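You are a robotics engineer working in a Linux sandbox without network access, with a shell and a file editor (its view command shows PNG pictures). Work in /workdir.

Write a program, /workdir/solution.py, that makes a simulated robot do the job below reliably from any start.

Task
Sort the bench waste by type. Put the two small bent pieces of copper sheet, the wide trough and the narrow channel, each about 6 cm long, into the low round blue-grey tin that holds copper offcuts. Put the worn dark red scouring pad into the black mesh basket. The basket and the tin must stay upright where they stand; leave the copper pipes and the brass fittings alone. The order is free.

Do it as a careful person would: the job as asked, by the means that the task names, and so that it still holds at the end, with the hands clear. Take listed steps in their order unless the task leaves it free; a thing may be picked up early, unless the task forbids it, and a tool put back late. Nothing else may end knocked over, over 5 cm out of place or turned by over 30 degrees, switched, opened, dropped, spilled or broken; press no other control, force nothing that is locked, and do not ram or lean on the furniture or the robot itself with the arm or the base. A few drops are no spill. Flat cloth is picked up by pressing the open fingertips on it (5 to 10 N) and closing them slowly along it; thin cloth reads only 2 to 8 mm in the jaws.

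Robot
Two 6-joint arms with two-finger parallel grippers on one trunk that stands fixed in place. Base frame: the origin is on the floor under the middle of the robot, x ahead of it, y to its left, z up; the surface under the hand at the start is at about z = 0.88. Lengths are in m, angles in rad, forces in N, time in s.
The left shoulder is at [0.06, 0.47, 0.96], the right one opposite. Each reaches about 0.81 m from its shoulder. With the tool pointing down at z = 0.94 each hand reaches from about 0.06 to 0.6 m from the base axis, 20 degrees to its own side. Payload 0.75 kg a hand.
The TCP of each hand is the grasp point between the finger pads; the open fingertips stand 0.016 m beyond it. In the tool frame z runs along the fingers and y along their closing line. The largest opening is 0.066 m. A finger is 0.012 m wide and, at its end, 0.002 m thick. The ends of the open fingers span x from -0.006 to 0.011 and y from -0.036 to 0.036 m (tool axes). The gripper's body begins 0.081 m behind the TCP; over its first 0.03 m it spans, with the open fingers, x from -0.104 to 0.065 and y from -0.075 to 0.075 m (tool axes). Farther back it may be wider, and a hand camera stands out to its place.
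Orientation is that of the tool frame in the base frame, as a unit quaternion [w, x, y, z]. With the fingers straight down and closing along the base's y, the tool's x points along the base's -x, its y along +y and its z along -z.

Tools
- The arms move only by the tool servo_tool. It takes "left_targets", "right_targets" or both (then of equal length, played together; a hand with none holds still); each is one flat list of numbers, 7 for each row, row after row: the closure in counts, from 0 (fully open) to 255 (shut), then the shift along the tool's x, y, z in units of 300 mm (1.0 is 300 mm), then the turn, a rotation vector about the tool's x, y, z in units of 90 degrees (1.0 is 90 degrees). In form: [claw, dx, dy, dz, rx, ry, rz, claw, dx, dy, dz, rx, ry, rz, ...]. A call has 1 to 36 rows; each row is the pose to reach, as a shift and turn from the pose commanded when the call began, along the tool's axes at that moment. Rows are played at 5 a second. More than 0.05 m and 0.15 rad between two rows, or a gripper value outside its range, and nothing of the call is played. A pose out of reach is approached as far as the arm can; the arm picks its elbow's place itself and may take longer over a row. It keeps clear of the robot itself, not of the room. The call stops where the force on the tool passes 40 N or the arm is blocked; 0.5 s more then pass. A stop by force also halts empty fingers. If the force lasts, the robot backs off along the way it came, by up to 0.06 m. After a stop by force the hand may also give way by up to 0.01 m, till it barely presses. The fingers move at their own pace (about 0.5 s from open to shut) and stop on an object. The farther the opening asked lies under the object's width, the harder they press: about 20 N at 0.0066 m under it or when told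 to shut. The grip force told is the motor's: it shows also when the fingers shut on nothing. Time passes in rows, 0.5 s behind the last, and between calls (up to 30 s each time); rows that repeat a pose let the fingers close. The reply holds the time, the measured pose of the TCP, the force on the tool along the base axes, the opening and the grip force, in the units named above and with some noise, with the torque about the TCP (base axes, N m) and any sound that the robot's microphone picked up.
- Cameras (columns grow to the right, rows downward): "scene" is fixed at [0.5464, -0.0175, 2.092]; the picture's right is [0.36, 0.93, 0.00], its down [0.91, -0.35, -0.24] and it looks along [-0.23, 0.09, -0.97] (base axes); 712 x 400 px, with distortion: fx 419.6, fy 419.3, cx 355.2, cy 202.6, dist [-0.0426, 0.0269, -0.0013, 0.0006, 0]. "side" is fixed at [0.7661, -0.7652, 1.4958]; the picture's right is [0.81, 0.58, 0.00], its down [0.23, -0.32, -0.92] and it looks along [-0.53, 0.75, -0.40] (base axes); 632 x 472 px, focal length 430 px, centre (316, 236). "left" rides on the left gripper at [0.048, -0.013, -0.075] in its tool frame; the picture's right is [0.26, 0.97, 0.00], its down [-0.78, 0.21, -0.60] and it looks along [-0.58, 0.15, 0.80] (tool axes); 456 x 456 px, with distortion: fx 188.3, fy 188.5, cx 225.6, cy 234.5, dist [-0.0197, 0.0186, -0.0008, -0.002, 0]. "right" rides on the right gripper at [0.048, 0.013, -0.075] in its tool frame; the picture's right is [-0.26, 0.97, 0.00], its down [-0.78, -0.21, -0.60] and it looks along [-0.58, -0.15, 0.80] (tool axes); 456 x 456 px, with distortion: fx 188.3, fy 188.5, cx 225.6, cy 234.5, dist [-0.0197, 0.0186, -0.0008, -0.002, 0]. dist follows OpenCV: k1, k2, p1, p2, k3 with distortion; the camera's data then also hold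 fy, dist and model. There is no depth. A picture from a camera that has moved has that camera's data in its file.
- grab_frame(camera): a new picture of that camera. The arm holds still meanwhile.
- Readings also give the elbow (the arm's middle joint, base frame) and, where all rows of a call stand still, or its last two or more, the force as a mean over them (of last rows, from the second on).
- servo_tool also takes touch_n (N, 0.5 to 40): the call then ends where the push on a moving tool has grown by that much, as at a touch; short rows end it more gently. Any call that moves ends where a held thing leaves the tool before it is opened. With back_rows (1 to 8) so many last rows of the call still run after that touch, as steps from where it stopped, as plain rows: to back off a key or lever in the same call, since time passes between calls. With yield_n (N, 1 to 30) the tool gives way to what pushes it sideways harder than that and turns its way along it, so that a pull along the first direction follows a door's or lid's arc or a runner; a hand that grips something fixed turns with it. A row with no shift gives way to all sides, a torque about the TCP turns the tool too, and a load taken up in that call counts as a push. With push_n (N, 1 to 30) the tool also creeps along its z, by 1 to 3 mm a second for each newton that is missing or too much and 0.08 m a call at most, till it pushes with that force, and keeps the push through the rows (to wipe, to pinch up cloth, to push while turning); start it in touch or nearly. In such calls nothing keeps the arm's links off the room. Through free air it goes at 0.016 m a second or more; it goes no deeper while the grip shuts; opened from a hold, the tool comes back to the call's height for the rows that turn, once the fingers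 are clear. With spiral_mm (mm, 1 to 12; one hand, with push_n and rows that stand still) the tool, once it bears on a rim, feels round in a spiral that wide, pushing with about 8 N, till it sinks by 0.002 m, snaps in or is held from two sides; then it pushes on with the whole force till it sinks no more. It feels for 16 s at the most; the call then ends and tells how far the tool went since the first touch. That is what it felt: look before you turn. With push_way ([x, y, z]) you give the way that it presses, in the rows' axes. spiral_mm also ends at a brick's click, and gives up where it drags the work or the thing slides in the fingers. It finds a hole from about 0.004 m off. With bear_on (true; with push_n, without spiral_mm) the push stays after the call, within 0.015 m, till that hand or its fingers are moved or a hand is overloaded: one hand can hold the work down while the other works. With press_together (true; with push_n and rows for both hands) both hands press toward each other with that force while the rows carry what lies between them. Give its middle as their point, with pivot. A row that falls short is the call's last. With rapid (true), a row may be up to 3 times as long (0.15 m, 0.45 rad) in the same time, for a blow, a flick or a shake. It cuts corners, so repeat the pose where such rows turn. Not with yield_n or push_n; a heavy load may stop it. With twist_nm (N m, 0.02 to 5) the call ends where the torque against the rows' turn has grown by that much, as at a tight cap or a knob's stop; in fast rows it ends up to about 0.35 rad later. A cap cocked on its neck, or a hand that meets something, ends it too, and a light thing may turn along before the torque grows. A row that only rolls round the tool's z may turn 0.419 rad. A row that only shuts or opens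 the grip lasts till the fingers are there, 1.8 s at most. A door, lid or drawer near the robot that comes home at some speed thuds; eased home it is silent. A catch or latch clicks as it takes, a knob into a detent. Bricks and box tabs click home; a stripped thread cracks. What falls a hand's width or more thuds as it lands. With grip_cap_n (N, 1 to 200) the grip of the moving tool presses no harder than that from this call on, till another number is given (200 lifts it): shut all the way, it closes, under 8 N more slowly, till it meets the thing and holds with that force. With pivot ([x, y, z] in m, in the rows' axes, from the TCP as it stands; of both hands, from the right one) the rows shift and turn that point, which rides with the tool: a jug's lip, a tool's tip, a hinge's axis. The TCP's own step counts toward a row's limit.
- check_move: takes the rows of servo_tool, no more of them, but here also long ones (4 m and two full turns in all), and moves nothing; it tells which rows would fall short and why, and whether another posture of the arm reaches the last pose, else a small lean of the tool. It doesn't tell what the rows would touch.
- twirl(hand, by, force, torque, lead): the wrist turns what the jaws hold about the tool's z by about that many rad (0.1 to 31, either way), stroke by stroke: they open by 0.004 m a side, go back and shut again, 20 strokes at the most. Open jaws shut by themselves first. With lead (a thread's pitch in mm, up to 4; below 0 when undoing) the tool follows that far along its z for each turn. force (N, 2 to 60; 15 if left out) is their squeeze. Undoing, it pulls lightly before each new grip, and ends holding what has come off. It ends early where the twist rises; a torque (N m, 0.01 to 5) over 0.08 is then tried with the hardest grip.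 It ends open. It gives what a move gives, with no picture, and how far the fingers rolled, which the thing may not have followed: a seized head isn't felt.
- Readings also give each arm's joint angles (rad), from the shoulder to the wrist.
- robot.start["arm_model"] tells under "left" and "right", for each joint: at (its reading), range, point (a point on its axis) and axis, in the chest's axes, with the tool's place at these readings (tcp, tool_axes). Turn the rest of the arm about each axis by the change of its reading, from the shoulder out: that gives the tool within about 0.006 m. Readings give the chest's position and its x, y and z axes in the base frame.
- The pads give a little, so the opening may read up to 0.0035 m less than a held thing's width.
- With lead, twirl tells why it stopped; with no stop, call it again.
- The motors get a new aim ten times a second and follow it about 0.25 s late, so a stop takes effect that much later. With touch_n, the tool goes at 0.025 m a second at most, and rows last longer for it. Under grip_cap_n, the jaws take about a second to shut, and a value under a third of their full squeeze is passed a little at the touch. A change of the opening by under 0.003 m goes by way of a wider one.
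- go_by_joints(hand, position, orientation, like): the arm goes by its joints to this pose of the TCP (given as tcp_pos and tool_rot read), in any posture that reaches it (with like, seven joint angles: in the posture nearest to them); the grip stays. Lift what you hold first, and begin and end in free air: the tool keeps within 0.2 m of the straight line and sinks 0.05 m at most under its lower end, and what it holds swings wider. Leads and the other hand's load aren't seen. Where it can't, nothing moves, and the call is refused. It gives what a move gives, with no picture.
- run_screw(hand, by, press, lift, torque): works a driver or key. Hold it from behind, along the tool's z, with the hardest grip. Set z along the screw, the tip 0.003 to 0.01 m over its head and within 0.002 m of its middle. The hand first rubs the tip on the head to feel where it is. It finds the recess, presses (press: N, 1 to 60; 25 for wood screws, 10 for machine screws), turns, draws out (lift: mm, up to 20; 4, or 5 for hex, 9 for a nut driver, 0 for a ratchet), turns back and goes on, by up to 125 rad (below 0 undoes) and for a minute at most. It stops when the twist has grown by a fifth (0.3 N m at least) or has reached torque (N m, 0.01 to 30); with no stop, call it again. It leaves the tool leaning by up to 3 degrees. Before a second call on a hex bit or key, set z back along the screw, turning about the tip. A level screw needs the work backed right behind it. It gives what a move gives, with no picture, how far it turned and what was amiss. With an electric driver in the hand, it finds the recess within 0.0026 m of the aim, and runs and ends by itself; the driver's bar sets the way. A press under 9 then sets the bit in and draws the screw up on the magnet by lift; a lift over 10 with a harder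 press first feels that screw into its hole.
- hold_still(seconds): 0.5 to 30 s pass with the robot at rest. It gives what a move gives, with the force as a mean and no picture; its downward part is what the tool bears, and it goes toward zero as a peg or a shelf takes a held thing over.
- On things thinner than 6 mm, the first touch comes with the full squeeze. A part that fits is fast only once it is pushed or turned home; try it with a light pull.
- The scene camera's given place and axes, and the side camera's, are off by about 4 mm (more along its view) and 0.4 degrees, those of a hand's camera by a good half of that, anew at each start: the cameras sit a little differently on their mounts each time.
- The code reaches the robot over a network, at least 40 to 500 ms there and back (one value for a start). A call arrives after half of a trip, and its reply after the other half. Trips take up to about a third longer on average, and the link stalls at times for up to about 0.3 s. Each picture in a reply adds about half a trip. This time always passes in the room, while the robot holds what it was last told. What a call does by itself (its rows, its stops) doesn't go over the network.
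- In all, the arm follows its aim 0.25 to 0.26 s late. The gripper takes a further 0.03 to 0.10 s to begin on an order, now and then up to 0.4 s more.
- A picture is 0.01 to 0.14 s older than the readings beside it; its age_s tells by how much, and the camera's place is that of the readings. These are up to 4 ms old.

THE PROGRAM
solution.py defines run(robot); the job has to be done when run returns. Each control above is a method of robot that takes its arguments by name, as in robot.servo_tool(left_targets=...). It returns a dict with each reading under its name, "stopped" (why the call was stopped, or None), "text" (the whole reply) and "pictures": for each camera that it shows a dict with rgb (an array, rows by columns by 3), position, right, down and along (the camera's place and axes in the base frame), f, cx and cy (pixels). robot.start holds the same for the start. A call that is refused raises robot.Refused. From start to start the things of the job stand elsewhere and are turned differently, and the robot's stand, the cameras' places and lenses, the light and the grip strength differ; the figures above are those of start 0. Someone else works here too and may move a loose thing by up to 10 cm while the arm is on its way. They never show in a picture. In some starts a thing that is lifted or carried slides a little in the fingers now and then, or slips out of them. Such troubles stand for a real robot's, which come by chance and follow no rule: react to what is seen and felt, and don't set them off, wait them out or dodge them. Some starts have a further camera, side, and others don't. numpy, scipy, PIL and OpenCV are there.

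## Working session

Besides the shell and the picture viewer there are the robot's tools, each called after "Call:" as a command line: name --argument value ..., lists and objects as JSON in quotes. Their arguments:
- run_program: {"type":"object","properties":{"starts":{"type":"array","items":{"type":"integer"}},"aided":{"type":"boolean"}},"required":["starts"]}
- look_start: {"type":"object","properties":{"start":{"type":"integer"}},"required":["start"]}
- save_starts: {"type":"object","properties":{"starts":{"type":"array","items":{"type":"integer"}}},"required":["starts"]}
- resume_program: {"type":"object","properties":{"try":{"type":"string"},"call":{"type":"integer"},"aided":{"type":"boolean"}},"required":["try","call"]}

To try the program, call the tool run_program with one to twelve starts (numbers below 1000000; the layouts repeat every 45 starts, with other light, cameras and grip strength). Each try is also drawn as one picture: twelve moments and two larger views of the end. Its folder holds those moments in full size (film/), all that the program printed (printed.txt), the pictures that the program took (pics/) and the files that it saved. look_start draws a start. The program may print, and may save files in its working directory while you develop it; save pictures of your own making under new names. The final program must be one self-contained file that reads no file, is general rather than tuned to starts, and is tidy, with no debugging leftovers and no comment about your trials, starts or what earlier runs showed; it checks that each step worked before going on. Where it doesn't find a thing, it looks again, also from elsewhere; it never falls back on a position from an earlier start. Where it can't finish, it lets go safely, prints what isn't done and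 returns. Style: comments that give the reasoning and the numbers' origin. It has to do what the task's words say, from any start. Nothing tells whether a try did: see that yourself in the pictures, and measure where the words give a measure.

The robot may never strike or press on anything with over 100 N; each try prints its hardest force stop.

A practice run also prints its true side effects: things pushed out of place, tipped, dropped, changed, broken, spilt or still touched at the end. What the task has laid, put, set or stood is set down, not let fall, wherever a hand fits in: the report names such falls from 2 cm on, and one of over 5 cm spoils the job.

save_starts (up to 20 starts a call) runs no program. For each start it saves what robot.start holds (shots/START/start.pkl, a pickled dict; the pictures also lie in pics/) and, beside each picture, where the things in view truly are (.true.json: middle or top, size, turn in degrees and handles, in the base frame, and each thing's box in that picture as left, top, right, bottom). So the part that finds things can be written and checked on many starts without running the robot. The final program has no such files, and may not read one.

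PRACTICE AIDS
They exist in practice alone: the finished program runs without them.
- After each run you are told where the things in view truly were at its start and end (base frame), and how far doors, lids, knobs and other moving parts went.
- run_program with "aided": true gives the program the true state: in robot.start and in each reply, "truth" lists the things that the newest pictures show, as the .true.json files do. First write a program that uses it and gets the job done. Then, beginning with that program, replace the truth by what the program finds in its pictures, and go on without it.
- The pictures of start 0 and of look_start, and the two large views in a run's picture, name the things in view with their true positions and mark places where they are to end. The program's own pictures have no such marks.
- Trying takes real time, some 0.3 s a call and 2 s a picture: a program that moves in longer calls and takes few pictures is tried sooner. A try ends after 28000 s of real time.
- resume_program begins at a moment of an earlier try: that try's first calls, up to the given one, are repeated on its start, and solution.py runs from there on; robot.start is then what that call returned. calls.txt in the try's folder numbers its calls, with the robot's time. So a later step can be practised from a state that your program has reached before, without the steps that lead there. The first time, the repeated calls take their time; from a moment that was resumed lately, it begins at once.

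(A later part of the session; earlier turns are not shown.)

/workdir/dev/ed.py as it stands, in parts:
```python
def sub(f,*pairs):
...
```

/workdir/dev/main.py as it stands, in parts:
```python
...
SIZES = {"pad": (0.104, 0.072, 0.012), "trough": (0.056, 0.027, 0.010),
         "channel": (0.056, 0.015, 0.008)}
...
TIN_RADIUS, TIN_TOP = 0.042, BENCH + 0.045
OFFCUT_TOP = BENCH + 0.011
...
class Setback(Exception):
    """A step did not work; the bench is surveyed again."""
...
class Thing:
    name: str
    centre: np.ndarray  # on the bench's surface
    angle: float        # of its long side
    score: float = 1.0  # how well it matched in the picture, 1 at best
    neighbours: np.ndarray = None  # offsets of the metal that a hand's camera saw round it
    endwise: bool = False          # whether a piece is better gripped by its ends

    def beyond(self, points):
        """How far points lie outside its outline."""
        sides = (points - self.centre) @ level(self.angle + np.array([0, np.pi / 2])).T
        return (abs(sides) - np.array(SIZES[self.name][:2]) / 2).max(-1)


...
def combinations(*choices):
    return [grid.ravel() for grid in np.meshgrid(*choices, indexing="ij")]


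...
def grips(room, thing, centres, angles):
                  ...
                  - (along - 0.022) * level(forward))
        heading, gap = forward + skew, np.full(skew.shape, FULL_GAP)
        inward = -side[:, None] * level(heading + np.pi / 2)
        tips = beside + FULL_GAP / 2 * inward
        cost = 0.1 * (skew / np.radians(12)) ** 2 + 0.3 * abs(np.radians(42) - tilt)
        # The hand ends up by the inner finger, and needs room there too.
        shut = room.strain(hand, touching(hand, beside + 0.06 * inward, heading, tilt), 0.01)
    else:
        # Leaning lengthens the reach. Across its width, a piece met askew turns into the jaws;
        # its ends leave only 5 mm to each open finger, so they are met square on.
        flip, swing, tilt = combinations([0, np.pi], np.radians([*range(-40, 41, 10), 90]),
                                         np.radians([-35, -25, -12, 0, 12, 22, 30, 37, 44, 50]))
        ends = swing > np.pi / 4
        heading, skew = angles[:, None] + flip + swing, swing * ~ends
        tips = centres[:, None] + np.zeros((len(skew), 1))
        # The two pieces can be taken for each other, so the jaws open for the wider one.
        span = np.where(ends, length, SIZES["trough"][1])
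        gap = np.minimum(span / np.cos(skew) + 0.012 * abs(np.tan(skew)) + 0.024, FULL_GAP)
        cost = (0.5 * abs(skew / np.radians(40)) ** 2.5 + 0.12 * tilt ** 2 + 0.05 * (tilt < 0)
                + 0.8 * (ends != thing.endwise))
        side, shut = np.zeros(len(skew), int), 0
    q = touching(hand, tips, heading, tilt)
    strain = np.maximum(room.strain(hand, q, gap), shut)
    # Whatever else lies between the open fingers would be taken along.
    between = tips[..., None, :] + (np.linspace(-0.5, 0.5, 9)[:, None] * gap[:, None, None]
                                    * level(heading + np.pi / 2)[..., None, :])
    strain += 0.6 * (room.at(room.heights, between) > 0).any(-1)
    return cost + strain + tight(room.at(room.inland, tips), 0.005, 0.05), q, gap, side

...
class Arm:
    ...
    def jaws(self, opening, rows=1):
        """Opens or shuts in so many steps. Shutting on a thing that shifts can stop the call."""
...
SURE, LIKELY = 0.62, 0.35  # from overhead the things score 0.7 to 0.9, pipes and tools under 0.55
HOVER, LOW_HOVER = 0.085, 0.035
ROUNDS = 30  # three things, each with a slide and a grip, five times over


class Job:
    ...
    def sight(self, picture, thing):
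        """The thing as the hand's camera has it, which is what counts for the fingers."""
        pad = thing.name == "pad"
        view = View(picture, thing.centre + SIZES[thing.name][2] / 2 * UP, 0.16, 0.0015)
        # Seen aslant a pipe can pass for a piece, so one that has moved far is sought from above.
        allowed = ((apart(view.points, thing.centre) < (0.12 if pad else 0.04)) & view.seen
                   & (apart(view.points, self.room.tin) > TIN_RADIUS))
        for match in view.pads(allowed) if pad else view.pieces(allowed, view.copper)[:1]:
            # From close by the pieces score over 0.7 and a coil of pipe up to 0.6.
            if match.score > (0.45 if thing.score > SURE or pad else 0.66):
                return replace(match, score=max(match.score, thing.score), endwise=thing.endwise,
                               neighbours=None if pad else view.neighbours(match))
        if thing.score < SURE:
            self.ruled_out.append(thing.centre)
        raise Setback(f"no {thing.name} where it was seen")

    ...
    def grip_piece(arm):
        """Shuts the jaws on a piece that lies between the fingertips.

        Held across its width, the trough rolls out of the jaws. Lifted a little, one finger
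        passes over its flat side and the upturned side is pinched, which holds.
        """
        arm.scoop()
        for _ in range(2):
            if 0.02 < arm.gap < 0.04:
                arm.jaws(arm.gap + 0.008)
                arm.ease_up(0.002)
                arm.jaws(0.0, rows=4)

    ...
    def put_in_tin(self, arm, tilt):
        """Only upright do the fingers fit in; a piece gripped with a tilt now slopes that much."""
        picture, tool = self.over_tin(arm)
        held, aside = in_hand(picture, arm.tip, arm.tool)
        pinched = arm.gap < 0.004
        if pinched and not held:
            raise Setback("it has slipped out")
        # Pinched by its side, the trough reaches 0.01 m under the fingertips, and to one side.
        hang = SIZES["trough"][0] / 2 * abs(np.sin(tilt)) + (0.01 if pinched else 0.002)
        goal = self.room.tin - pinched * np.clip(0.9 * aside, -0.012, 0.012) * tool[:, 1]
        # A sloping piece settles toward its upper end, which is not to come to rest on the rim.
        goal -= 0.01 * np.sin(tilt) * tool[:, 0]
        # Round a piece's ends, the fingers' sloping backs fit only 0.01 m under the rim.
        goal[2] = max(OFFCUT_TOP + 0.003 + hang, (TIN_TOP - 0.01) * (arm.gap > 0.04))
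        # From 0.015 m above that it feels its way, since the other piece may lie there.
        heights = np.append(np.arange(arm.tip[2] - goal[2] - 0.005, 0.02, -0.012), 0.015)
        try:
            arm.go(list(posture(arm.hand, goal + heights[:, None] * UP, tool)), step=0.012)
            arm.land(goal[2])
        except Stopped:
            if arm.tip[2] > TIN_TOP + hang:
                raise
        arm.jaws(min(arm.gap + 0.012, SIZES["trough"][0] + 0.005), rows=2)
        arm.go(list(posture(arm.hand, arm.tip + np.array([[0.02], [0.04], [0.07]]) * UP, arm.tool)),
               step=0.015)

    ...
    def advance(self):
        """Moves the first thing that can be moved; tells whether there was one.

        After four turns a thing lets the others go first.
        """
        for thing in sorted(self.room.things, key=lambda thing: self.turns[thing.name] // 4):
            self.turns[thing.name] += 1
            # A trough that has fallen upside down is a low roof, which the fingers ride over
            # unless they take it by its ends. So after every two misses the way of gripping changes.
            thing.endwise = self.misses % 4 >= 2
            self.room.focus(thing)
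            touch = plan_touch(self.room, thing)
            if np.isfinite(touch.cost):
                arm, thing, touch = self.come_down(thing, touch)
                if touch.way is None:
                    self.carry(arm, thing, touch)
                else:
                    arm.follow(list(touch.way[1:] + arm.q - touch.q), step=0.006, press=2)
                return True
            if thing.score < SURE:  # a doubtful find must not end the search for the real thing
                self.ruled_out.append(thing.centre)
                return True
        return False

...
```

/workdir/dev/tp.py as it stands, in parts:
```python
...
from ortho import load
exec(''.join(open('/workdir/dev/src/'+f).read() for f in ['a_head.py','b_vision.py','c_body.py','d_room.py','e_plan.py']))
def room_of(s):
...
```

Call:
run_program --starts '[321,339,296,301,303,304]' --aided true

```text
start 321: the program ran to its end; ended at 799 s after 396 calls; force stops 1, the hardest at 40 N; side effects: none; picture: runs/058_start321/film.png
truly, at the start (base frame, m): copper trough middle [0.494, -0.111, 0.884], turned -108.0 degrees; scrap tin middle [0.274, -0.427, 0.903], turned -67.0 degrees; copper channel middle [0.552, -0.231, 0.884], turned 126.0 degrees; scouring pad middle [0.275, -0.164, 0.886]; waste paper basket middle [0.448, 0.175, 1.025], turned -96.0 degrees; wire brush middle [0.26, 0.47, 0.9], turned -88.0 degrees; pipe offcut middle [0.29, -0.421, 0.887], turned -67.0 degrees; pipe offcut middle [0.275, -0.427, 0.887], turned -67.0 degrees; pipe offcut middle [0.259, -0.434, 0.887], turned -67.0 degrees; copper boiler plate middle [0.499, 0.41, 0.883], turned -90.0 degrees; union nut on the gauge pipe middle [0.483, -0.356, 0.886], turned -89.0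 degrees; steel cab side middle [0.497, 0.58, 0.881], turned -90.0 degrees; pressure gauge middle [0.552, -0.367, 0.89], turned -89.0 degrees; thick copper pipe middle [0.544, -0.345, 0.887], turned -90.0 degrees; bent copper pipe middle [0.56, -0.433, 0.887], turned -90.0 degrees; thin copper pipe middle [0.57, -0.351, 0.882], turned -90.0 degrees
truly, at the end (base frame, m): copper trough middle [0.279, -0.422, 0.889], turned 15.0 degrees; scrap tin middle [0.274, -0.427, 0.903], turned -68.0 degrees; copper channel middle [0.552, -0.231, 0.884], turned 126.0 degrees; scouring pad middle [0.26, -0.164, 0.886]; waste paper basket middle [0.448, 0.175, 1.025], turned -96.0 degrees; wire brush middle [0.26, 0.47, 0.9], turned -88.0 degrees; vice jaw middle [0.214, 0.8, 0.948], slid to 0.0 (shut 0.0, open 0.08); pipe offcut middle [0.252, -0.439, 0.887], turned -33.0 degrees; vice screw bar middle [0.135, 0.8, 0.926], turned to 0.0 degrees (shut 0.0, open 200.0); steel cab side middle [0.497, 0.58, 0.881], turned -90.0 degrees
truly, parts that move: vice jaw slides from 0 (shut) to 80 (open) mm: 0 at the start, 0 to 0 on the way, 0 at the end; vice screw bar turns from 0 (shut) to 200 (open) degrees: 0 at the start, 0 to 0 on the way, 0 at the end; valve adjuster turns from -180 (shut) to 180 (open) degrees: -0 at the start, -0 to -0 on the way, 0 at the end; valve adjuster turns from -180 (shut) to 180 (open) degrees: 0 at the start, 0 to 0 on the way, 0 at the end; valve adjuster turns from -180 (shut) to 180 (open) degrees: -0 at the start, -0 to -0 on the way, -0 at the end
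lift stopped in row 1 (right hand): the held thing left the tool; the commanded pose is now the measured one
lift stopped in row 1 (right hand): the held thing left the tool; the commanded pose is now the measured one
FLIPPED 7 [ 0.373 -0.16   0.885] 179
ENDS c0.00 tilt0 hd30 d0. ahead 3 aside -3 s0.98 z 0.8798 gap 0.0556 0.0556 ok
ENDS c0.03 tilt22 hd35 d0 ahead 0 aside -1 s0.96 z 0.8787 gap 0.0550 0.0550 ok
ENDS c0.06 tilt0 hd40 d0. ahead -0 aside 1 s0.98 z 0.8800 gap 0.0557 0.0560 ok
ENDS c0.06 tilt12 hd40 d0 ahead 1 aside 2 s0.97 z 0.8825 gap 0.0556 0.0556 ok
Carrying the trough: stopped in row 4 (right hand): the held thing left the tool; the commanded pose is now the measured one.
Looking again: the trough was not delivered.
RIGHTED 7 [ 0.279 -0.422  0.889] 178
Not done: the pad still lies on the bench; the channel still lies on the bench.

start 339: the program ran to its end; ended at 442 s after 291 calls; force stops 0; side effects: none; picture: runs/058_start339/film.png
truly, at the start (base frame, m): copper trough middle [0.505, -0.017, 0.884], turned -156.0 degrees; scrap tin middle [0.344, -0.368, 0.903], turned -78.0 degrees; copper channel middle [0.549, -0.102, 0.884], turned 110.0 degrees; scouring pad middle [0.315, -0.148, 0.886]; waste paper basket middle [0.433, 0.188, 1.025], turned -102.0 degrees; wire brush middle [0.26, 0.52, 0.9], turned -88.0 degrees; pipe offcut middle [0.328, -0.372, 0.887], turned -78.0 degrees; pipe offcut middle [0.345, -0.368, 0.887], turned -78.0 degrees; pipe offcut middle [0.361, -0.365, 0.887], turned -78.0 degrees; copper boiler plate middle [0.499, 0.46, 0.883], turned -90.0 degrees; union nut on the bent pipe middle [0.525, -0.364, 0.885], turned -90.0 degrees; steel cab side middle [0.497, 0.63, 0.881],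 turned -90.0 degrees; pressure gauge middle [0.552, -0.317, 0.89], turned -89.0 degrees; bent copper pipe middle [0.56, -0.383, 0.887], turned -90.0 degrees; thick copper pipe middle [0.544, -0.295, 0.887], turned -90.0 degrees; timer dial middle [0.621, 0.486, 0.918], turned to 0.0 degrees (shut 0.0, open 120.0)
truly, at the end (base frame, m): copper trough middle [0.354, -0.373, 0.892], turned 177.0 degrees; scrap tin middle [0.343, -0.369, 0.903], turned -78.0 degrees; copper channel middle [0.549, -0.102, 0.884], turned 110.0 degrees; scouring pad middle [0.292, -0.164, 0.886]; waste paper basket middle [0.433, 0.188, 1.025], turned -102.0 degrees; wire brush middle [0.26, 0.52, 0.9], turned -88.0 degrees; vice jaw middle [0.214, 0.85, 0.948], slid to 0.0 (shut 0.0, open 0.08); pipe offcut middle [0.32, -0.367, 0.887], turned -83.0 degrees; pipe offcut middle [0.328, -0.357, 0.887], turned -109.0 degrees; steel cab side middle [0.497, 0.63, 0.881], turned -90.0 degrees; copper boiler plate middle [0.499, 0.46, 0.883], turned -90.0 degrees
truly, parts that move: timer dial turns from 0 (shut) to 120 (open) degrees: 0 at the start, 0 to 0 on the way, 0 at the end; vice jaw slides from 0 (shut) to 80 (open) mm: 0 at the start, 0 to 0 on the way, 0 at the end; vice screw bar turns from 0 (shut) to 200 (open) degrees: 0 at the start, 0 to 0 on the way, 0 at the end; valve adjuster turns from -180 (shut) to 180 (open) degrees: 0 at the start, 0 to 0 on the way, 0 at the end; valve adjuster turns from -180 (shut) to 180 (open) degrees: -0 at the start, -0 to -0 on the way, -0 at the end; valve adjuster turns from -180 (shut) to 180 (open) degrees: 0 at the start, 0 to 0 on the way, -0 at the end
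FLIPPED 5 [ 0.378 -0.181  0.885] 179
ENDS c0.00 tilt0 hd-265 d ahead 4 aside -0 s0.95 z 0.8788 gap 0.0561 0.0547 ok
ENDS c0.02 tilt0 hd-95 d0 ahead 0 aside -3 s0.98 z 0.8784 gap 0.0567 0.0559 ok
ENDS c0.04 tilt12 hd80 d0 ahead 1 aside 1 s0.93 z 0.8795 gap 0.0566 0.0566 ok
ENDS c0.19 tilt12 hd80 d0 ahead -0 aside 1 s0.91 z 0.8793 gap 0.0557 0.0557 ok
RIGHTED 5 [ 0.354 -0.373  0.892] 30
Not done: the pad still lies on the bench; the channel still lies on the bench.

start 296: the program ran to its end; ended at 348 s after 220 calls; force stops 1, the hardest at 40 N; side effects: none; picture: runs/058_start296/film.png
truly, at the start (base frame, m): copper trough middle [0.484, 0.014, 0.884], turned 34.0 degrees; scrap tin middle [0.362, -0.259, 0.903], turned -94.0 degrees; copper channel middle [0.502, -0.082, 0.884], turned 143.0 degrees; scouring pad middle [0.358, 0.03, 0.886]; waste paper basket middle [0.402, 0.277, 1.025], turned -17.0 degrees; wire brush middle [0.26, 0.62, 0.9], turned -88.0 degrees; pipe offcut middle [0.346, -0.258, 0.887], turned -94.0 degrees; pipe offcut middle [0.362, -0.259, 0.887], turned -94.0 degrees; copper boiler plate middle [0.499, 0.56, 0.883], turned -90.0 degrees; pipe offcut middle [0.379, -0.261, 0.887], turned -94.0 degrees; steel parts tray middle [0.54, -0.56, 0.891], turned 0.0 degrees; pen middle [0.3, -0.78, 0.885], turned -85.0 degrees; union nut on the bent pipe middle [0.525, -0.264, 0.885], turned -90.0 degrees; index card middle [0.385, -0.765, 0.88], turned -87.0 degrees; timer dial middle [0.621, 0.586, 0.918], turned to 0.0 degrees (shut 0.0, open 120.0); union nut on the gauge pipe middle [0.483, -0.206, 0.886], turned -89.0 degrees
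truly, at the end (base frame, m): copper trough middle [0.36, -0.268, 0.891], turned 66.0 degrees; scrap tin middle [0.362, -0.259, 0.903], turned -94.0 degrees; copper channel middle [0.505, -0.082, 0.884], turned 142.0 degrees; scouring pad middle [0.358, 0.03, 0.886]; waste paper basket middle [0.402, 0.277, 1.025], turned -17.0 degrees; wire brush middle [0.26, 0.62, 0.9], turned -88.0 degrees; pen middle [0.3, -0.78, 0.885], turned -85.0 degrees; copper boiler plate middle [0.499, 0.56, 0.883], turned -90.0 degrees; index card middle [0.385, -0.765, 0.88], turned -87.0 degrees; pump lever middle [0.584, -0.78, 1.033], turned to -0.0 degrees (shut 0.0, open 30.0); steel parts tray middle [0.54, -0.56, 0.891], turned 0.0 degrees; steel cab side middle [0.497, 0.73, 0.881], turned -90.0 degrees
truly, parts that move: timer dial turns from 0 (shut) to 120 (open) degrees: 0 at the start, 0 to 0 on the way, 0 at the end; pump lever turns from 0 (shut) to 30 (open) degrees: -0 at the start, -0 to -0 on the way, -0 at the end; valve adjuster turns from -180 (shut) to 180 (open) degrees: 0 at the start, 0 to 0 on the way, 0 at the end; valve adjuster turns from -180 (shut) to 180 (open) degrees: -0 at the start, -0 to -0 on the way, -0 at the end; valve adjuster turns from -180 (shut) to 180 (open) degrees: 0 at the start, 0 to 0 on the way, -0 at the end
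FLIPPED 2 [ 0.466 -0.102  0.885] 5
ENDS c0.11 tilt0 hd-160 d ahead 1 aside 3 s0.90 z 0.8812 gap 0.0552 0.0552 ok
RIGHTED 2 [ 0.467 -0.102  0.884] 27
FLIPPED 3 [ 0.394 -0.097  0.885] 179
ENDS c0.02 tilt22 hd-75 d ahead 0 aside 0 s0.91 z 0.8815 gap 0.0555 0.0555 ok
ENDS c0.00 tilt0 hd-250 d ahead -4 aside 1 s0.97 z 0.8801 gap 0.0554 0.0554 ok
ENDS c0.00 tilt0 hd-65 d0 ahead 0 aside -4 s0.93 z 0.8884 gap 0.0000 0.0000 MISS
RIGHTED 3 [ 0.36  -0.268  0.891] 167
Not done: the pad still lies on the bench; the channel still lies on the bench.

start 301: the program ran to its end; ended at 159 s after 69 calls; force stops 0; side effects: none; picture: runs/058_start301/film.png
truly, at the start (base frame, m): copper trough middle [0.483, -0.122, 0.884], turned -56.0 degrees; scrap tin middle [0.305, -0.398, 0.903], turned -139.0 degrees; copper channel middle [0.565, -0.177, 0.884], turned 7.0 degrees; scouring pad middle [0.361, -0.211, 0.886]; waste paper basket middle [0.397, 0.181, 1.025], turned 82.0 degrees; wire brush middle [0.26, 0.52, 0.9], turned -88.0 degrees; pipe offcut middle [0.316, -0.411, 0.887], turned -139.0 degrees; pipe offcut middle [0.305, -0.399, 0.887], turned -139.0 degrees; pipe offcut middle [0.294, -0.386, 0.887], turned -139.0 degrees; copper boiler plate middle [0.499, 0.46, 0.883], turned -90.0 degrees; union nut on the bent pipe middle [0.525, -0.364, 0.885], turned -90.0 degrees; steel cab side middle [0.497, 0.63, 0.881], turned -90.0 degrees; pressure gauge middle [0.552, -0.317, 0.89], turned -89.0 degrees; bent copper pipe middle [0.56, -0.383, 0.887], turned -90.0 degrees; thick copper pipe middle [0.544, -0.295, 0.887], turned -90.0 degrees; timer dial middle [0.621, 0.486, 0.918], turned to 0.0 degrees (shut 0.0, open 120.0)
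truly, at the end (base frame, m): copper trough middle [0.344, -0.11, 0.898], turned -17.0 degrees; scrap tin middle [0.305, -0.398, 0.903], turned -139.0 degrees; copper channel middle [0.565, -0.177, 0.884], turned 7.0 degrees; scouring pad middle [0.341, -0.137, 0.886]; waste paper basket middle [0.397, 0.181, 1.025], turned 82.0 degrees; wire brush middle [0.26, 0.52, 0.9], turned -88.0 degrees; pipe offcut middle [0.316, -0.411, 0.887], turned -139.0 degrees; pipe offcut middle [0.305, -0.399, 0.887], turned -139.0 degrees; pipe offcut middle [0.294, -0.386, 0.887], turned -139.0 degrees; vice jaw middle [0.214, 0.85, 0.948], slid to 0.0 (shut 0.0, open 0.08); steel cab side middle [0.497, 0.63, 0.881], turned -90.0 degrees; copper boiler plate middle [0.499, 0.46, 0.883], turned -90.0 degrees; steel parts tray middle [0.54, -0.66, 0.891], turned 0.0 degrees
truly, parts that move: timer dial turns from 0 (shut) to 120 (open) degrees: 0 at the start, 0 to 0 on the way, 0 at the end; vice jaw slides from 0 (shut) to 80 (open) mm: 0 at the start, 0 to 0 on the way, 0 at the end; valve adjuster turns from -180 (shut) to 180 (open) degrees: 0 at the start, 0 to 0 on the way, 0 at the end; valve adjuster turns from -180 (shut) to 180 (open) degrees: -0 at the start, -0 to -0 on the way, -0 at the end; valve adjuster turns from -180 (shut) to 180 (open) degrees: -0 at the start, -0 to -0 on the way, 0 at the end; vice screw bar turns from 0 (shut) to 200 (open) degrees: 0 at the start, 0 to 0 on the way, 0 at the end
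Not done: the pad still lies on the bench; the channel still lies on the bench; a copper piece is seen neither in the tin nor on the bench.

start 303: the program ran to its end; ended at 428 s after 214 calls; force stops 0; side effects: shield on the floor; shield was dropped, not set down; picture: runs/058_start303/film.png
truly, at the start (base frame, m): copper trough middle [0.531, -0.001, 0.884], turned -92.0 degrees; scrap tin middle [0.323, -0.295, 0.903], turned -180.0 degrees; copper channel middle [0.539, -0.076, 0.884], turned -151.0 degrees; scouring pad middle [0.332, 0.011, 0.886]; waste paper basket middle [0.425, 0.247, 1.025], turned 86.0 degrees; wire brush middle [0.26, 0.62, 0.9], turned -88.0 degrees; pipe offcut middle [0.323, -0.313, 0.887], turned -180.0 degrees; pipe offcut middle [0.323, -0.296, 0.887], turned -180.0 degrees; pipe offcut middle [0.323, -0.279, 0.887], turned -180.0 degrees; copper boiler plate middle [0.499, 0.56, 0.883], turned -90.0 degrees; steel parts tray middle [0.54, -0.56, 0.891], turned 0.0 degrees; pen middle [0.3, -0.78, 0.885], turned -85.0 degrees; union nut on the bent pipe middle [0.525, -0.264, 0.885], turned -90.0 degrees; index card middle [0.385, -0.765, 0.88], turned -87.0 degrees; timer dial middle [0.621, 0.586, 0.918], turned to 0.0 degrees (shut 0.0, open 120.0); union nut on the gauge pipe middle [0.483, -0.206, 0.886], turned -89.0 degrees
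truly, at the end (base frame, m): copper trough middle [0.051, -0.807, 0.004], turned -140.0 degrees; scrap tin middle [0.315, -0.287, 0.903], turned 177.0 degrees; copper channel middle [0.539, -0.076, 0.884], turned -151.0 degrees; scouring pad middle [0.329, 0.015, 0.886]; waste paper basket middle [0.425, 0.247, 1.025], turned 86.0 degrees; wire brush middle [0.26, 0.62, 0.9], turned -88.0 degrees; pen middle [0.3, -0.78, 0.885], turned -85.0 degrees; index card middle [0.385, -0.765, 0.88], turned -87.0 degrees; copper boiler plate middle [0.499, 0.56, 0.883], turned -90.0 degrees; pump lever middle [0.584, -0.78, 1.033], turned to -0.0 degrees (shut 0.0, open 30.0); steel parts tray middle [0.54, -0.56, 0.891], turned 0.0 degrees; steel cab side middle [0.497, 0.73, 0.881], turned -90.0 degrees
truly, parts that move: timer dial turns from 0 (shut) to 120 (open) degrees: 0 at the start, 0 to 0 on the way, 0 at the end; pump lever turns from 0 (shut) to 30 (open) degrees: -0 at the start, -0 to -0 on the way, -0 at the end; valve adjuster turns from -180 (shut) to 180 (open) degrees: 0 at the start, 0 to 0 on the way, 0 at the end; valve adjuster turns from -180 (shut) to 180 (open) degrees: -0 at the start, -0 to -0 on the way, -0 at the end; valve spindle slides from 0 (shut) to 2 (open) mm: -0 at the start, -0 to -0 on the way, -0 at the end; valve lever turns from 0 (shut) to 60 (open) degrees: -0 at the start, -0 to -0 on the way, -0 at the end; valve adjuster turns from -180 (shut) to 180 (open) degrees: -0 at the start, -0 to -0 on the way, -0 at the end
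FLIPPED 2 [ 0.376 -0.064  0.885] 179
ENDS c0.01 tilt12 hd45 d0 ahead -6 aside -1 s0.98 z 0.8839 gap 0.0558 0.0558 ok
lift stopped in row 4 (right hand): the held thing left the tool; the commanded pose is now the measured one
ENDS c0.00 tilt0 hd45 d0. ahead -3 aside 0 s0.97 z 0.8835 gap 0.0557 0.0001 MISS
ENDS c0.03 tilt30 hd65 d0 ahead -12 aside 2 s0.97 z 0.8873 gap 0.0554 0.0555 ok
ENDS c0.06 tilt22 hd60 d0 ahead -9 aside 0 s0.97 z 0.8860 gap 0.0558 0.0558 ok
Looking again: stopped in row 18 (right hand): the held thing left the tool; the commanded pose is now the measured one.
RIGHTED 2 [ 0.051 -0.807  0.004] 27
Not done: the pad still lies on the bench; the channel still lies on the bench.

start 304: the program ran to its end; ended at 336 s after 203 calls; force stops 0; side effects: none; picture: runs/058_start304/film.png
truly, at the start (base frame, m): copper trough middle [0.555, -0.015, 0.884], turned -87.0 degrees; scrap tin middle [0.366, -0.294, 0.903], turned 141.0 degrees; copper channel middle [0.48, -0.013, 0.884], turned -113.0 degrees; scouring pad middle [0.368, -0.035, 0.886]; waste paper basket middle [0.393, 0.251, 1.025], turned -155.0 degrees; wire brush middle [0.26, 0.62, 0.9], turned -88.0 degrees; pipe offcut middle [0.355, -0.307, 0.887], turned 141.0 degrees; pipe offcut middle [0.365, -0.294, 0.887], turned 141.0 degrees; pipe offcut middle [0.376, -0.281, 0.887], turned 141.0 degrees; copper boiler plate middle [0.499, 0.56, 0.883], turned -90.0 degrees; steel parts tray middle [0.54, -0.56, 0.891], turned 0.0 degrees; pen middle [0.3, -0.78, 0.885], turned -85.0 degrees; union nut on the bent pipe middle [0.525, -0.264, 0.885], turned -90.0 degrees; index card middle [0.385, -0.765, 0.88], turned -87.0 degrees; timer dial middle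 [0.621, 0.586, 0.918], turned to 0.0 degrees (shut 0.0, open 120.0); steel cab side middle [0.497, 0.73, 0.881], turned -90.0 degrees
truly, at the end (base frame, m): copper trough middle [0.382, -0.075, 0.891], turned -90.0 degrees; scrap tin middle [0.366, -0.294, 0.903], turned 141.0 degrees; copper channel middle [0.48, -0.013, 0.884], turned -113.0 degrees; scouring pad middle [0.338, -0.03, 0.886]; waste paper basket middle [0.393, 0.251, 1.025], turned -155.0 degrees; wire brush middle [0.26, 0.62, 0.9], turned -88.0 degrees; pen middle [0.3, -0.78, 0.885], turned -85.0 degrees; copper boiler plate middle [0.499, 0.56, 0.883], turned -90.0 degrees; index card middle [0.385, -0.765, 0.88], turned -87.0 degrees; pump lever middle [0.584, -0.78, 1.033], turned to -0.0 degrees (shut 0.0, open 30.0); steel cab side middle [0.497, 0.73, 0.881], turned -90.0 degrees; steel parts tray middle [0.54, -0.56, 0.891], turned 0.0 degrees
truly, parts that move: timer dial turns from 0 (shut) to 120 (open) degrees: 0 at the start, 0 to 0 on the way, 0 at the end; pump lever turns from 0 (shut) to 30 (open) degrees: -0 at the start, -0 to -0 on the way, -0 at the end; valve lever turns from 0 (shut) to 60 (open) degrees: -0 at the start, -0 to -0 on the way, -0 at the end; valve adjuster turns from -180 (shut) to 180 (open) degrees: -0 at the start, -0 to -0 on the way, -0 at the end; valve adjuster turns from -180 (shut) to 180 (open) degrees: 0 at the start, 0 to 0 on the way, 0 at the end; valve adjuster turns from -180 (shut) to 180 (open) degrees: -0 at the start, -0 to -0 on the way, -0 at the end; valve spindle slides from 0 (shut) to 2 (open) mm: -0 at the start, -0 to -0 on the way, -0 at the end
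Not done: the pad still lies on the bench; the channel still lies on the bench; a copper piece is seen neither in the tin nor on the bench.
```

```bash
cd /workdir; for s in 321 339 296 303; do echo "--- $s"; n=$(grep -n "== put_in_tin" runs/058_start$s/log.txt | head -1 | cut -d: -f1); sed -n "$((n-3)),$((n+17))p" runs/058_start$s/log.txt | sed -E 's/ q\[.*//; s/ pad \[.*//; s/channel \[[^]]*\]//; s/ dq \[[^]]*\]//' | cut -c1-160; grep "STOP.*force" runs/058_start$s/log.txt | cut -c1-100; done
```

```text
--- 321
769.5 == carry trough(0.3513 -0.1681 a125 s1.00) Touch(right c0.05 tilt30 hd35 d0.340 gap0.066
774.9 r jaws [ 0.358 -0.164  0.878] F [-4. -6.  7.] g 0.0552 31.1
776.8 r go [ 0.362 -0.159  0.949] err [-1. -2. -8.] F [ 5.  5. -7.] g 0.0552 
776.8 == put_in_tin
780.0 r go [ 0.278 -0.417  0.968] err [-4.  1. -2.] F [10.  5.  1.] g 0.0552 
780.0   pic right call 386 trough [0.282, -0.411, 0.966] tin [0.274, -0.427, 0.903] 
780.0   tin_below [[ 0.269 -0.429  0.88 ], 0.966] 
780.0   in_hand [True, 0.001] 
783.0 r go [ 0.274 -0.427  0.93 ] err [ 2. -1.  0.] F [-0.  2.  6.] g 0.0552 
788.0 r land [ 0.271 -0.428  0.913] low 0.915 930.5 925.3 922.1 917.5 913.2 F [-3. -1. -0.]
789.6 r jaws [ 0.271 -0.428  0.913] F [-4.  1.  2.] g 0.0601 0.1
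792.0 r go [ 0.272 -0.428  0.985] err [1. 0. 2.] F [ 1.  0. -9.] g 0.0601 
796.1 r go [ 0.284 -0.578  1.223] err [-2.  1.  1.] F [ 2. -1. -7.] g 0.0295 
796.1 == survey
796.1   pic scene call 395 trough [0.279, -0.422, 0.889] tin [0.274, -0.427, 0.903] 
796.1   find_basket [[0.44  0.175 0.88 ], 0.673] 
796.1   find_tin [[ 0.27  -0.427  0.88 ], 0.949] 
796.1   tin_differs True 
796.1   pieces [channel(0.5450 -0.2325 a140 s0.82), channel(0.5575 -0.2225 a70 s0.17)] 
796.1   pads [pad(0.2550 -0.1650 a163 s0.83)] 
796.1   pic scene call 396
510.7 STOP call 250 stopped in row 4 (right hand): the force on the tool passed its limit at 40 N (t
--- 339
419.9 == carry trough(0.3848 -0.1642 a165 s1.00) Touch(right c0.02 tilt22 hd-105 d0.526 gap0.066
423.9 r jaws [ 0.385 -0.168  0.882] F [ 0. -0. 10.] g 0.0561 24.5
425.3 r go [ 0.387 -0.164  0.954] err [-2. -1. -1.] F [14. 16.  3.] g 0.0561 
425.3 == put_in_tin
425.3   route [[ 0.723  0.244  1.55  -0.118  1.699  2.095], [ 0.373 -0.104  1.932 -0.183  1.407  1.451], [ 0.315 -0.149  1.989  0.     1.302  0.997]]
429.8 r go [ 0.346 -0.375  0.964] err [-1. -1. -6.] F [13.  6.  3.] g 0.055 
429.8   pic right call 282 trough [0.343, -0.372, 0.964] tin [0.344, -0.368, 0.903] 
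429.8   tin_below [[ 0.344 -0.371  0.88 ], 0.815] 
429.8   in_hand [True, -0.001] 
431.7 r go [ 0.348 -0.372  0.932] err [1. 1. 2.] F [1. 0. 7.] g 0.055 
434.2 r land [ 0.346 -0.374  0.917] low 0.915 932.2 926.6 922.7 916.7 F [-4. -2.  0.]
435.4 r jaws [ 0.346 -0.374  0.916] F [-1. -1.  3.] g 0.0608 0.1
437.4 r go [ 0.348 -0.373  0.986] err [3. 0. 0.] F [ 1.  1. -8.] g 0.0608 
440.0 r go [ 0.282 -0.576  1.224] err [-4.  3.  2.] F [ 1.  0. -8.] g 0.0295 
440.0 == survey
440.0   pic scene call 290 trough [0.354, -0.373, 0.892] tin [0.343, -0.369, 0.903] 
440.0   find_basket [[0.425 0.185 0.88 ], 0.711] 
440.0   find_tin [[ 0.333 -0.367  0.88 ], 0.951] 
440.0   tin_differs True 
440.0   pieces [channel(0.5375 -0.1025 a120 s0.81), trough(0.5250 -0.1125 a60 s0.16)] 
440.0   pads [pad(0.2825 -0.1650 a53 s0.84)] 
--- 296
326.4 == carry trough(0.3727 -0.1499 a25 s1.00) Touch(right c0.05 tilt12 hd-245 d0.455 gap0.066
330.0 r jaws [ 0.373 -0.148  0.882] F [ 1.  1. 10.] g 0.0554 24.4
331.4 r go [ 0.378 -0.145  0.952] err [-0. -0. -3.] F [10. 10. -1.] g 0.0557 
331.4 == put_in_tin
333.2 r go [ 0.349 -0.249  0.968] err [-2. -1. -2.] F [12. 10.  1.] g 0.0556 
333.2   pic right call 211 trough [0.35, -0.253, 0.972] tin [0.362, -0.259, 0.903] 
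333.2   tin_below [[ 0.36  -0.258  0.88 ], 0.942] 
333.2   in_hand [True, 0.000] 
335.4 r go [ 0.362 -0.256  0.931] err [ 2. -0.  1.] F [3. 4. 6.] g 0.0558 
337.9 r land [ 0.36  -0.257  0.917] low 0.915 930.8 924.4 921.8 916.9 F [-3. -0.  2.]
339.5 r jaws [ 0.36  -0.257  0.916] F [-0. -2. -1.] g 0.0606 0.0
341.5 r go [ 0.361 -0.257  0.988] err [1. 1. 2.] F [ -0.  -0. -10.] g 0.0606 
346.9 r go [ 0.284 -0.578  1.224] err [-2.  1.  1.] F [ 2.  0. -9.] g 0.0299 
346.9 == survey
346.9   pic scene call 219 trough [0.36, -0.268, 0.891] tin [0.362, -0.259, 0.903] 
346.9   find_basket [[0.395 0.268 0.88 ], 0.650] 
346.9   find_tin [[ 0.352 -0.263  0.88 ], 0.955] 
346.9   tin_differs True 
346.9   pieces [channel(0.4950 -0.0900 a160 s0.83), trough(0.4925 -0.0725 a90 s0.19)] 
346.9   pads [pad(0.3500 0.0250 a82 s0.83)] 
346.9   pic scene call 220
 71.5 STOP call 49 stopped in row 4 (right hand): the force on the tool passed its limit at 40 N (th
--- 303
396.8 == carry trough(0.3729 -0.0809 a145 s1.00) Touch(right c0.09 tilt37 hd55 d0.390 gap0.066
401.3 r jaws [ 0.381 -0.071  0.887] F [-1. -3. 11.] g 0.0552 19.9
402.9 r go [ 0.383 -0.068  0.949] err [-1. -0. -8.] F [ 8. 13. -3.] g 0.0551 
402.9 == put_in_tin
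405.5 r go [ 0.335 -0.275  0.97 ] err [-1. -1. -0.] F [ 1.  2. -8.] g 0.0546 
405.5   pic right call 204 trough [0.334, -0.284, 0.978] tin [0.323, -0.295, 0.903] 
405.5   tin_below [[ 0.318 -0.289  0.88 ], 0.950] 
405.5   in_hand [True, 0.001] 
408.3 r go [ 0.319 -0.285  0.929] err [-1. -1. -1.] F [1. 1. 7.] g 0.0545 
412.4 r land [ 0.318 -0.285  0.913] low 0.915 929.1 924.2 920.6 917.6 912.9 F [-4. -3.  7.]
418.6 r jaws [ 0.318 -0.285  0.913] F [-4. -3.  5.] g 0.0555 0.0
420.9 r go [ 0.32  -0.284  0.983] err [ 2.  1. -0.] F [ 2.  2. -9.] g 0.0556 
425.6 STOP call 212 stopped in row 18 (right hand): the held thing left the tool; the commanded pose is now the measured one
425.6 TEXT heard: thud
425.6 r go [ 0.286 -0.576  1.221] err [ 0.  2. -2.] F [-2.  0.  6.] g 0.0297 
425.6 PRINT Looking again: stopped in row 18 (right hand): the held thing left the tool; the commanded pose is now the measured one.
425.6 == survey
425.6   pic scene call 213 trough [0.035, -0.849, 0.038] tin [0.315, -0.287, 0.903] 
425.6   find_basket [[0.427 0.255 0.88 ], 0.616] 
425.6   find_tin [[ 0.323 -0.28   0.88 ], 0.911] 
425.6   tin_differs True 
```

```bash
cd /workdir/dev; PYTHONPATH=. python3 - <<'E'
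from ed import sub
sub('e_plan.py','''        # Leaning lengthens the reach. Across its width, a piece met askew turns into the jaws;
        # its ends leave only 5 mm to each open finger, so they are met square on.
        flip, swing, tilt = combinations([0, np.pi], np.radians([*range(-40, 41, 10), 90]),
                                         np.radians([-35, -25, -12, 0, 12, 22, 30, 37, 44, 50]))
''','''        # Leaning lengthens the reach. Across its width, a piece met askew turns into the jaws;
        # its ends leave only 5 mm to each open finger, so they are met square on.
        endwise = thing.upside_down and thing.name == "trough"
        swings = np.radians([*range(-40, 41, 10)] + [90] * endwise)
        flip, swing, tilt = combinations([0, np.pi], swings,
                                         np.radians([-35, -25, -12, 0, 12, 22, 30, 37, 44, 50]))
''','''                + 0.8 * (ends != thing.endwise))
''','''                + 0.8 * (ends != endwise))
''')
sub('a_head.py','''    endwise: bool = False          # whether a piece is better gripped by its ends
''','''    upside_down: bool = False      # a guess, since it looks the same either way up
''')
sub('g_job.py','''                return replace(match, score=max(match.score, thing.score), endwise=thing.endwise,
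                               neighbours=None if pad else view.neighbours(match))
''','''                return replace(match, score=max(match.score, thing.score),
                               neighbours=None if pad else view.neighbours(match),
                               upside_down=thing.upside_down)
''',
'''            # A trough that has fallen upside down is a low roof, which the fingers ride over
            # unless they take it by its ends. So after every two misses the way of gripping changes.
            thing.endwise = self.misses % 4 >= 2
''','''            # A trough that has fallen upside down is a low roof, which the fingers ride over
            # unless they take it by its ends. After two misses, every other try allows for that.
            thing.upside_down = self.misses > 0 and self.misses % 2 == 0
''',
'''        pinched = arm.gap < 0.004
        if pinched and not held:
            raise Setback("it has slipped out")
        # Pinched by its side, the trough reaches 0.01 m under the fingertips, and to one side.
        hang = SIZES["trough"][0] / 2 * abs(np.sin(tilt)) + (0.01 if pinched else 0.002)
''','''        pinched, endwise = arm.gap < 0.004, arm.gap > ENDWISE_GAP
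        if pinched and not held:
            raise Setback("it has slipped out")
        slope = 0.0 if endwise else np.sin(tilt)
        # Pinched by its side, the trough reaches 0.01 m under the fingertips, and to one side.
        hang = SIZES["trough"][0] / 2 * abs(slope) + (0.01 if pinched else 0.002)
''',
'''        goal -= 0.01 * np.sin(tilt) * tool[:, 0]
        # Round a piece's ends, the fingers' sloping backs fit only 0.01 m under the rim.
        goal[2] = max(OFFCUT_TOP + 0.003 + hang, (TIN_TOP - 0.01) * (arm.gap > 0.04))
''','''        goal -= 0.01 * slope * tool[:, 0]
        # Round a piece's ends, the fingers' sloping backs jam from 0.015 m under the rim.
        goal[2] = TIN_TOP - 0.005 if endwise else OFFCUT_TOP + 0.003 + hang
''',
'''        arm.jaws(min(arm.gap + 0.012, SIZES["trough"][0] + 0.005), rows=2)
''','''        arm.jaws(arm.gap + (0.006 if endwise else 0.012), rows=2)
        if endwise:  # left wide, they might take the tin along
            arm.jaws(ENDWISE_GAP)
            if arm.gap > ENDWISE_GAP + 0.005:
                raise Setback("it has not come out of the jaws")
''',
'if 0.02 < arm.gap < 0.04:','if 0.02 < arm.gap < ENDWISE_GAP:',
'''HOVER, LOW_HOVER = 0.085, 0.035
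''','''HOVER, LOW_HOVER = 0.085, 0.035
ENDWISE_GAP = 0.042  # halfway between the trough's width and its length
''')
E
cd /workdir; sh dev/build.sh; awk 'length>100' dev/main.py; n=$(grep -n "cannot be made out" runs/056_start345/log.txt | head -1 | cut -d: -f1); sed -n "$((n-42)),$((n+45))p" runs/056_start345/log.txt | grep -v -E "pic scene|find_|route" | sed -E 's/ pad \[.*//; s/ tin \[[^]]*\]//; s/ dq \[[^]]*\]//; s/ F \[.*//' | cut -c1-170
```

```text
1367 ../main.py
333.6 r go [ 0.557 -0.164  0.899] err [ 2. -0.  3.]
335.6 r jaws [ 0.555 -0.165  0.897]
335.6 PRINT Looking again: the trough was not delivered.
337.5 r go [ 0.557 -0.162  0.952] err [-1.  1.  2.]
341.7 r go [ 0.496 -0.472  1.135] err [ 2.  2. -5.]
344.9 r go [ 0.282 -0.578  1.224] err [-3.  1.  1.]
344.9 == survey
344.9   tin_differs False 
344.9   pieces [channel(0.5450 -0.2100 a20 s0.71), trough(0.5375 -0.1750 a160 s0.67)] 
344.9   pads [pad(0.6525 0.7275 a90 s0.14)] 
344.9   plan_grip Touch(right c0.62 tilt22 hd50 d0.497 gap0.062 q[ 0.43  0.52  1.41  0.21  0.87 -0.55]) 
344.9   plan_slide Touch(right c0.24 tilt20 hd3 d0.503 gap0.003 q[ 0.57  0.54  1.38 -0.21  0.93  0.61] by [ 0.025 -0.025]) 1.6s
344.9 == come_down channel(0.5450 -0.2100 a20 s1.00) Touch(right c0.24 tilt20 hd3 d0.503 gap0.003 q[ 0.57  0.54  1.38 -0.21  0.93  0.61] by [ 0.025 -0.025])
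353.7 r go [ 0.553 -0.205  0.97 ] err [ 7. -5.  2.]
353.7   pic right call 177 trough [0.542, -0.166, 0.884] channel [0.55, -0.203, 0.884]
353.7   pieces [channel(0.5360 -0.1845 a175 s0.79), channel(0.5495 -0.2160 a25 s0.79)] 1.1s
353.7   plan_slide Touch(right c0.24 tilt20 hd6 d0.517 gap0.003 q[ 0.59  0.59  1.29 -0.2   0.96  0.57] by [-0.05  0.  ]) 
357.9 r go [ 0.551 -0.183  0.917] err [ 0. -1. -0.]
357.9   pic right call 179 trough [0.542, -0.166, 0.884] channel [0.55, -0.203, 0.884]
357.9   pieces [channel(0.5525 -0.2115 a30 s0.85), channel(0.5375 -0.1785 a175 s0.76)] 1.0s
357.9   plan_slide Touch(right c0.24 tilt20 hd3 d0.509 gap0.003 q[ 0.56  0.56  1.34 -0.21  0.94  0.61] by [ 0.025 -0.025]) 1.7s
363.0 r go [ 0.554 -0.203  0.968] err [-1. -1. -0.]
363.0   pic right call 181 trough [0.542, -0.166, 0.884] channel [0.55, -0.203, 0.884]
363.0   pieces [channel(0.5360 -0.1830 a175 s0.78), channel(0.5495 -0.2160 a25 s0.79)] 1.0s
363.0   plan_slide Touch(right c0.42 tilt20 hd6 d0.519 gap0.003 q[ 0.6   0.59  1.28 -0.2   0.97  0.58] by [-0.05  -0.025]) 3.3s
369.2 r go [ 0.551 -0.176  0.968] err [-1. -0. -0.]
369.2   pic right call 183 trough [0.542, -0.166, 0.884] channel [0.55, -0.203, 0.884]
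369.2   pieces [channel(0.5525 -0.2160 a25 s0.82), channel(0.5390 -0.1830 a175 s0.79)] 1.1s
369.2   plan_slide Touch(right c0.24 tilt20 hd2 d0.507 gap0.003 q[ 0.55  0.55  1.35 -0.21  0.94  0.61] by [ 0.025 -0.025]) 1.6s
373.8 r go [ 0.555 -0.206  0.967] err [ 1.  1. -1.]
373.8   pic right call 185 trough [0.542, -0.166, 0.884] channel [0.55, -0.203, 0.884]
373.8   pieces [channel(0.5360 -0.1845 a175 s0.78), channel(0.5495 -0.2160 a25 s0.78)] 
373.8   plan_slide Touch(right c0.24 tilt20 hd6 d0.517 gap0.003 q[ 0.59  0.59  1.29 -0.2   0.96  0.57] by [-0.05  0.  ]) 
377.1 r go [ 0.553 -0.179  0.969] err [-0.  2.  1.]
377.1   pic right call 187 trough [0.542, -0.166, 0.884] channel [0.55, -0.203, 0.884]
377.1   pieces [channel(0.5525 -0.2160 a30 s0.82), channel(0.5390 -0.1830 a175 s0.79)] 
377.1   plan_slide Touch(right c0.24 tilt20 hd2 d0.507 gap0.003 q[ 0.55  0.55  1.35 -0.21  0.94  0.61] by [ 0.025 -0.025]) 1.4s
377.1 PRINT Looking again: the channel cannot be made out.
385.4 r go [ 0.282 -0.577  1.22 ] err [-4.  2. -3.]
385.4 == survey
385.4   pieces [channel(0.5450 -0.2100 a20 s0.70), trough(0.5375 -0.1750 a160 s0.67)] 
385.4   pads [pad(0.6525 0.7275 a90 s0.14)] 
385.4   plan_grip Touch(right c0.62 tilt22 hd50 d0.497 gap0.062 q[ 0.43  0.52  1.41  0.21  0.87 -0.55]) 
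385.4   plan_slide Touch(right c0.24 tilt20 hd3 d0.503 gap0.003 q[ 0.57  0.54  1.38 -0.21  0.93  0.61] by [ 0.025 -0.025]) 1.5s
385.4 == come_down channel(0.5450 -0.2100 a20 s1.00) Touch(right c0.24 tilt20 hd3 d0.503 gap0.003 q[ 0.57  0.54  1.38 -0.21  0.93  0.61] by [ 0.025 -0.025])
394.0 r go [ 0.55  -0.208  0.968] err [ 3. -7.  0.]
394.0   pic right call 191 trough [0.542, -0.166, 0.884] channel [0.55, -0.203, 0.884]
394.0   pieces [channel(0.5360 -0.1845 a175 s0.78), channel(0.5495 -0.2160 a25 s0.79)] 
394.0   plan_slide Touch(right c0.24 tilt20 hd6 d0.517 gap0.003 q[ 0.59  0.59  1.29 -0.2   0.96  0.57] by [-0.05  0.  ]) 
397.4 r go [ 0.551 -0.181  0.916] err [-0.  1. -1.]
397.4   pic right call 193 trough [0.542, -0.166, 0.884] channel [0.55, -0.203, 0.884]
397.4   pieces [channel(0.5540 -0.2115 a30 s0.85), channel(0.5390 -0.1785 a175 s0.77)] 1.1s
397.4   plan_slide Touch(right c0.24 tilt20 hd3 d0.510 gap0.003 q[ 0.56  0.56  1.33 -0.21  0.95  0.61] by [ 0.025 -0.025]) 1.7s
402.6 r go [ 0.557 -0.203  0.966] err [ 1. -0. -2.]
402.6   pic right call 195 trough [0.542, -0.166, 0.884] channel [0.55, -0.203, 0.884]
402.6   pieces [channel(0.5360 -0.1845 a175 s0.78), channel(0.5495 -0.2160 a25 s0.78)] 1.1s
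402.6   plan_slide Touch(right c0.24 tilt20 hd6 d0.517 gap0.003 q[ 0.59  0.59  1.29 -0.2   0.96  0.57] by [-0.05  0.  ]) 
406.5 r go [ 0.552 -0.181  0.97 ] err [-0.  1.  2.]
406.5   pic right call 197 trough [0.542, -0.166, 0.884] channel [0.55, -0.203, 0.884]
406.5   pieces [channel(0.5525 -0.2160 a30 s0.82), channel(0.5390 -0.1830 a175 s0.79)] 
406.5   plan_slide Touch(right c0.24 tilt20 hd2 d0.507 gap0.003 q[ 0.55  0.55  1.35 -0.21  0.94  0.61] by [ 0.025 -0.025]) 1.7s
410.8 r go [ 0.554 -0.207  0.967] err [-0. -0. -0.]
410.8   pic right call 199 trough [0.542, -0.166, 0.884] channel [0.55, -0.203, 0.884]
410.8   pieces [channel(0.5360 -0.1845 a175 s0.78), channel(0.5480 -0.2160 a25 s0.78)] 
410.8   plan_slide Touch(right c0.24 tilt20 hd6 d0.517 gap0.003 q[ 0.59  0.59  1.29 -0.2   0.96  0.57] by [-0.05  0.  ]) 
414.7 r go [ 0.551 -0.182  0.968] err [-2. -0.  0.]
414.7   pic right call 201 trough [0.542, -0.166, 0.884] channel [0.55, -0.203, 0.884]
414.7   pieces [channel(0.5525 -0.2160 a30 s0.83), channel(0.5390 -0.1830 a175 s0.78)] 
414.7   plan_slide Touch(right c0.24 tilt20 hd2 d0.507 gap0.003 q[ 0.55  0.55  1.35 -0.21  0.94  0.61] by [ 0.025 -0.025]) 1.8s
414.7 PRINT Looking again: the channel cannot be made out.
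423.6 r go [ 0.286 -0.578  1.222] err [ 0.  1. -1.]
423.6 == survey
423.6   pieces [channel(0.5450 -0.2100 a20 s0.71), trough(0.5375 -0.1750 a160 s0.67)] 
423.6   pads [pad(0.6525 0.7275 a90 s0.14)] 
423.6   plan_grip Touch(right c0.62 tilt22 hd50 d0.497 gap0.062 q[ 0.43  0.52  1.41  0.21  0.87 -0.55]) 
423.6   plan_slide Touch(right c0.24 tilt20 hd3 d0.503 gap0.003 q[ 0.57  0.54  1.38 -0.21  0.93  0.61] by [ 0.025 -0.025]) 1.5s
423.6 == come_down channel(0.5450 -0.2100 a20 s1.00) Touch(right c0.24 tilt20 hd3 d0.503 gap0.003 q[ 0.57  0.54  1.38 -0.21  0.93  0.61] by [ 0.025 -0.025])
```

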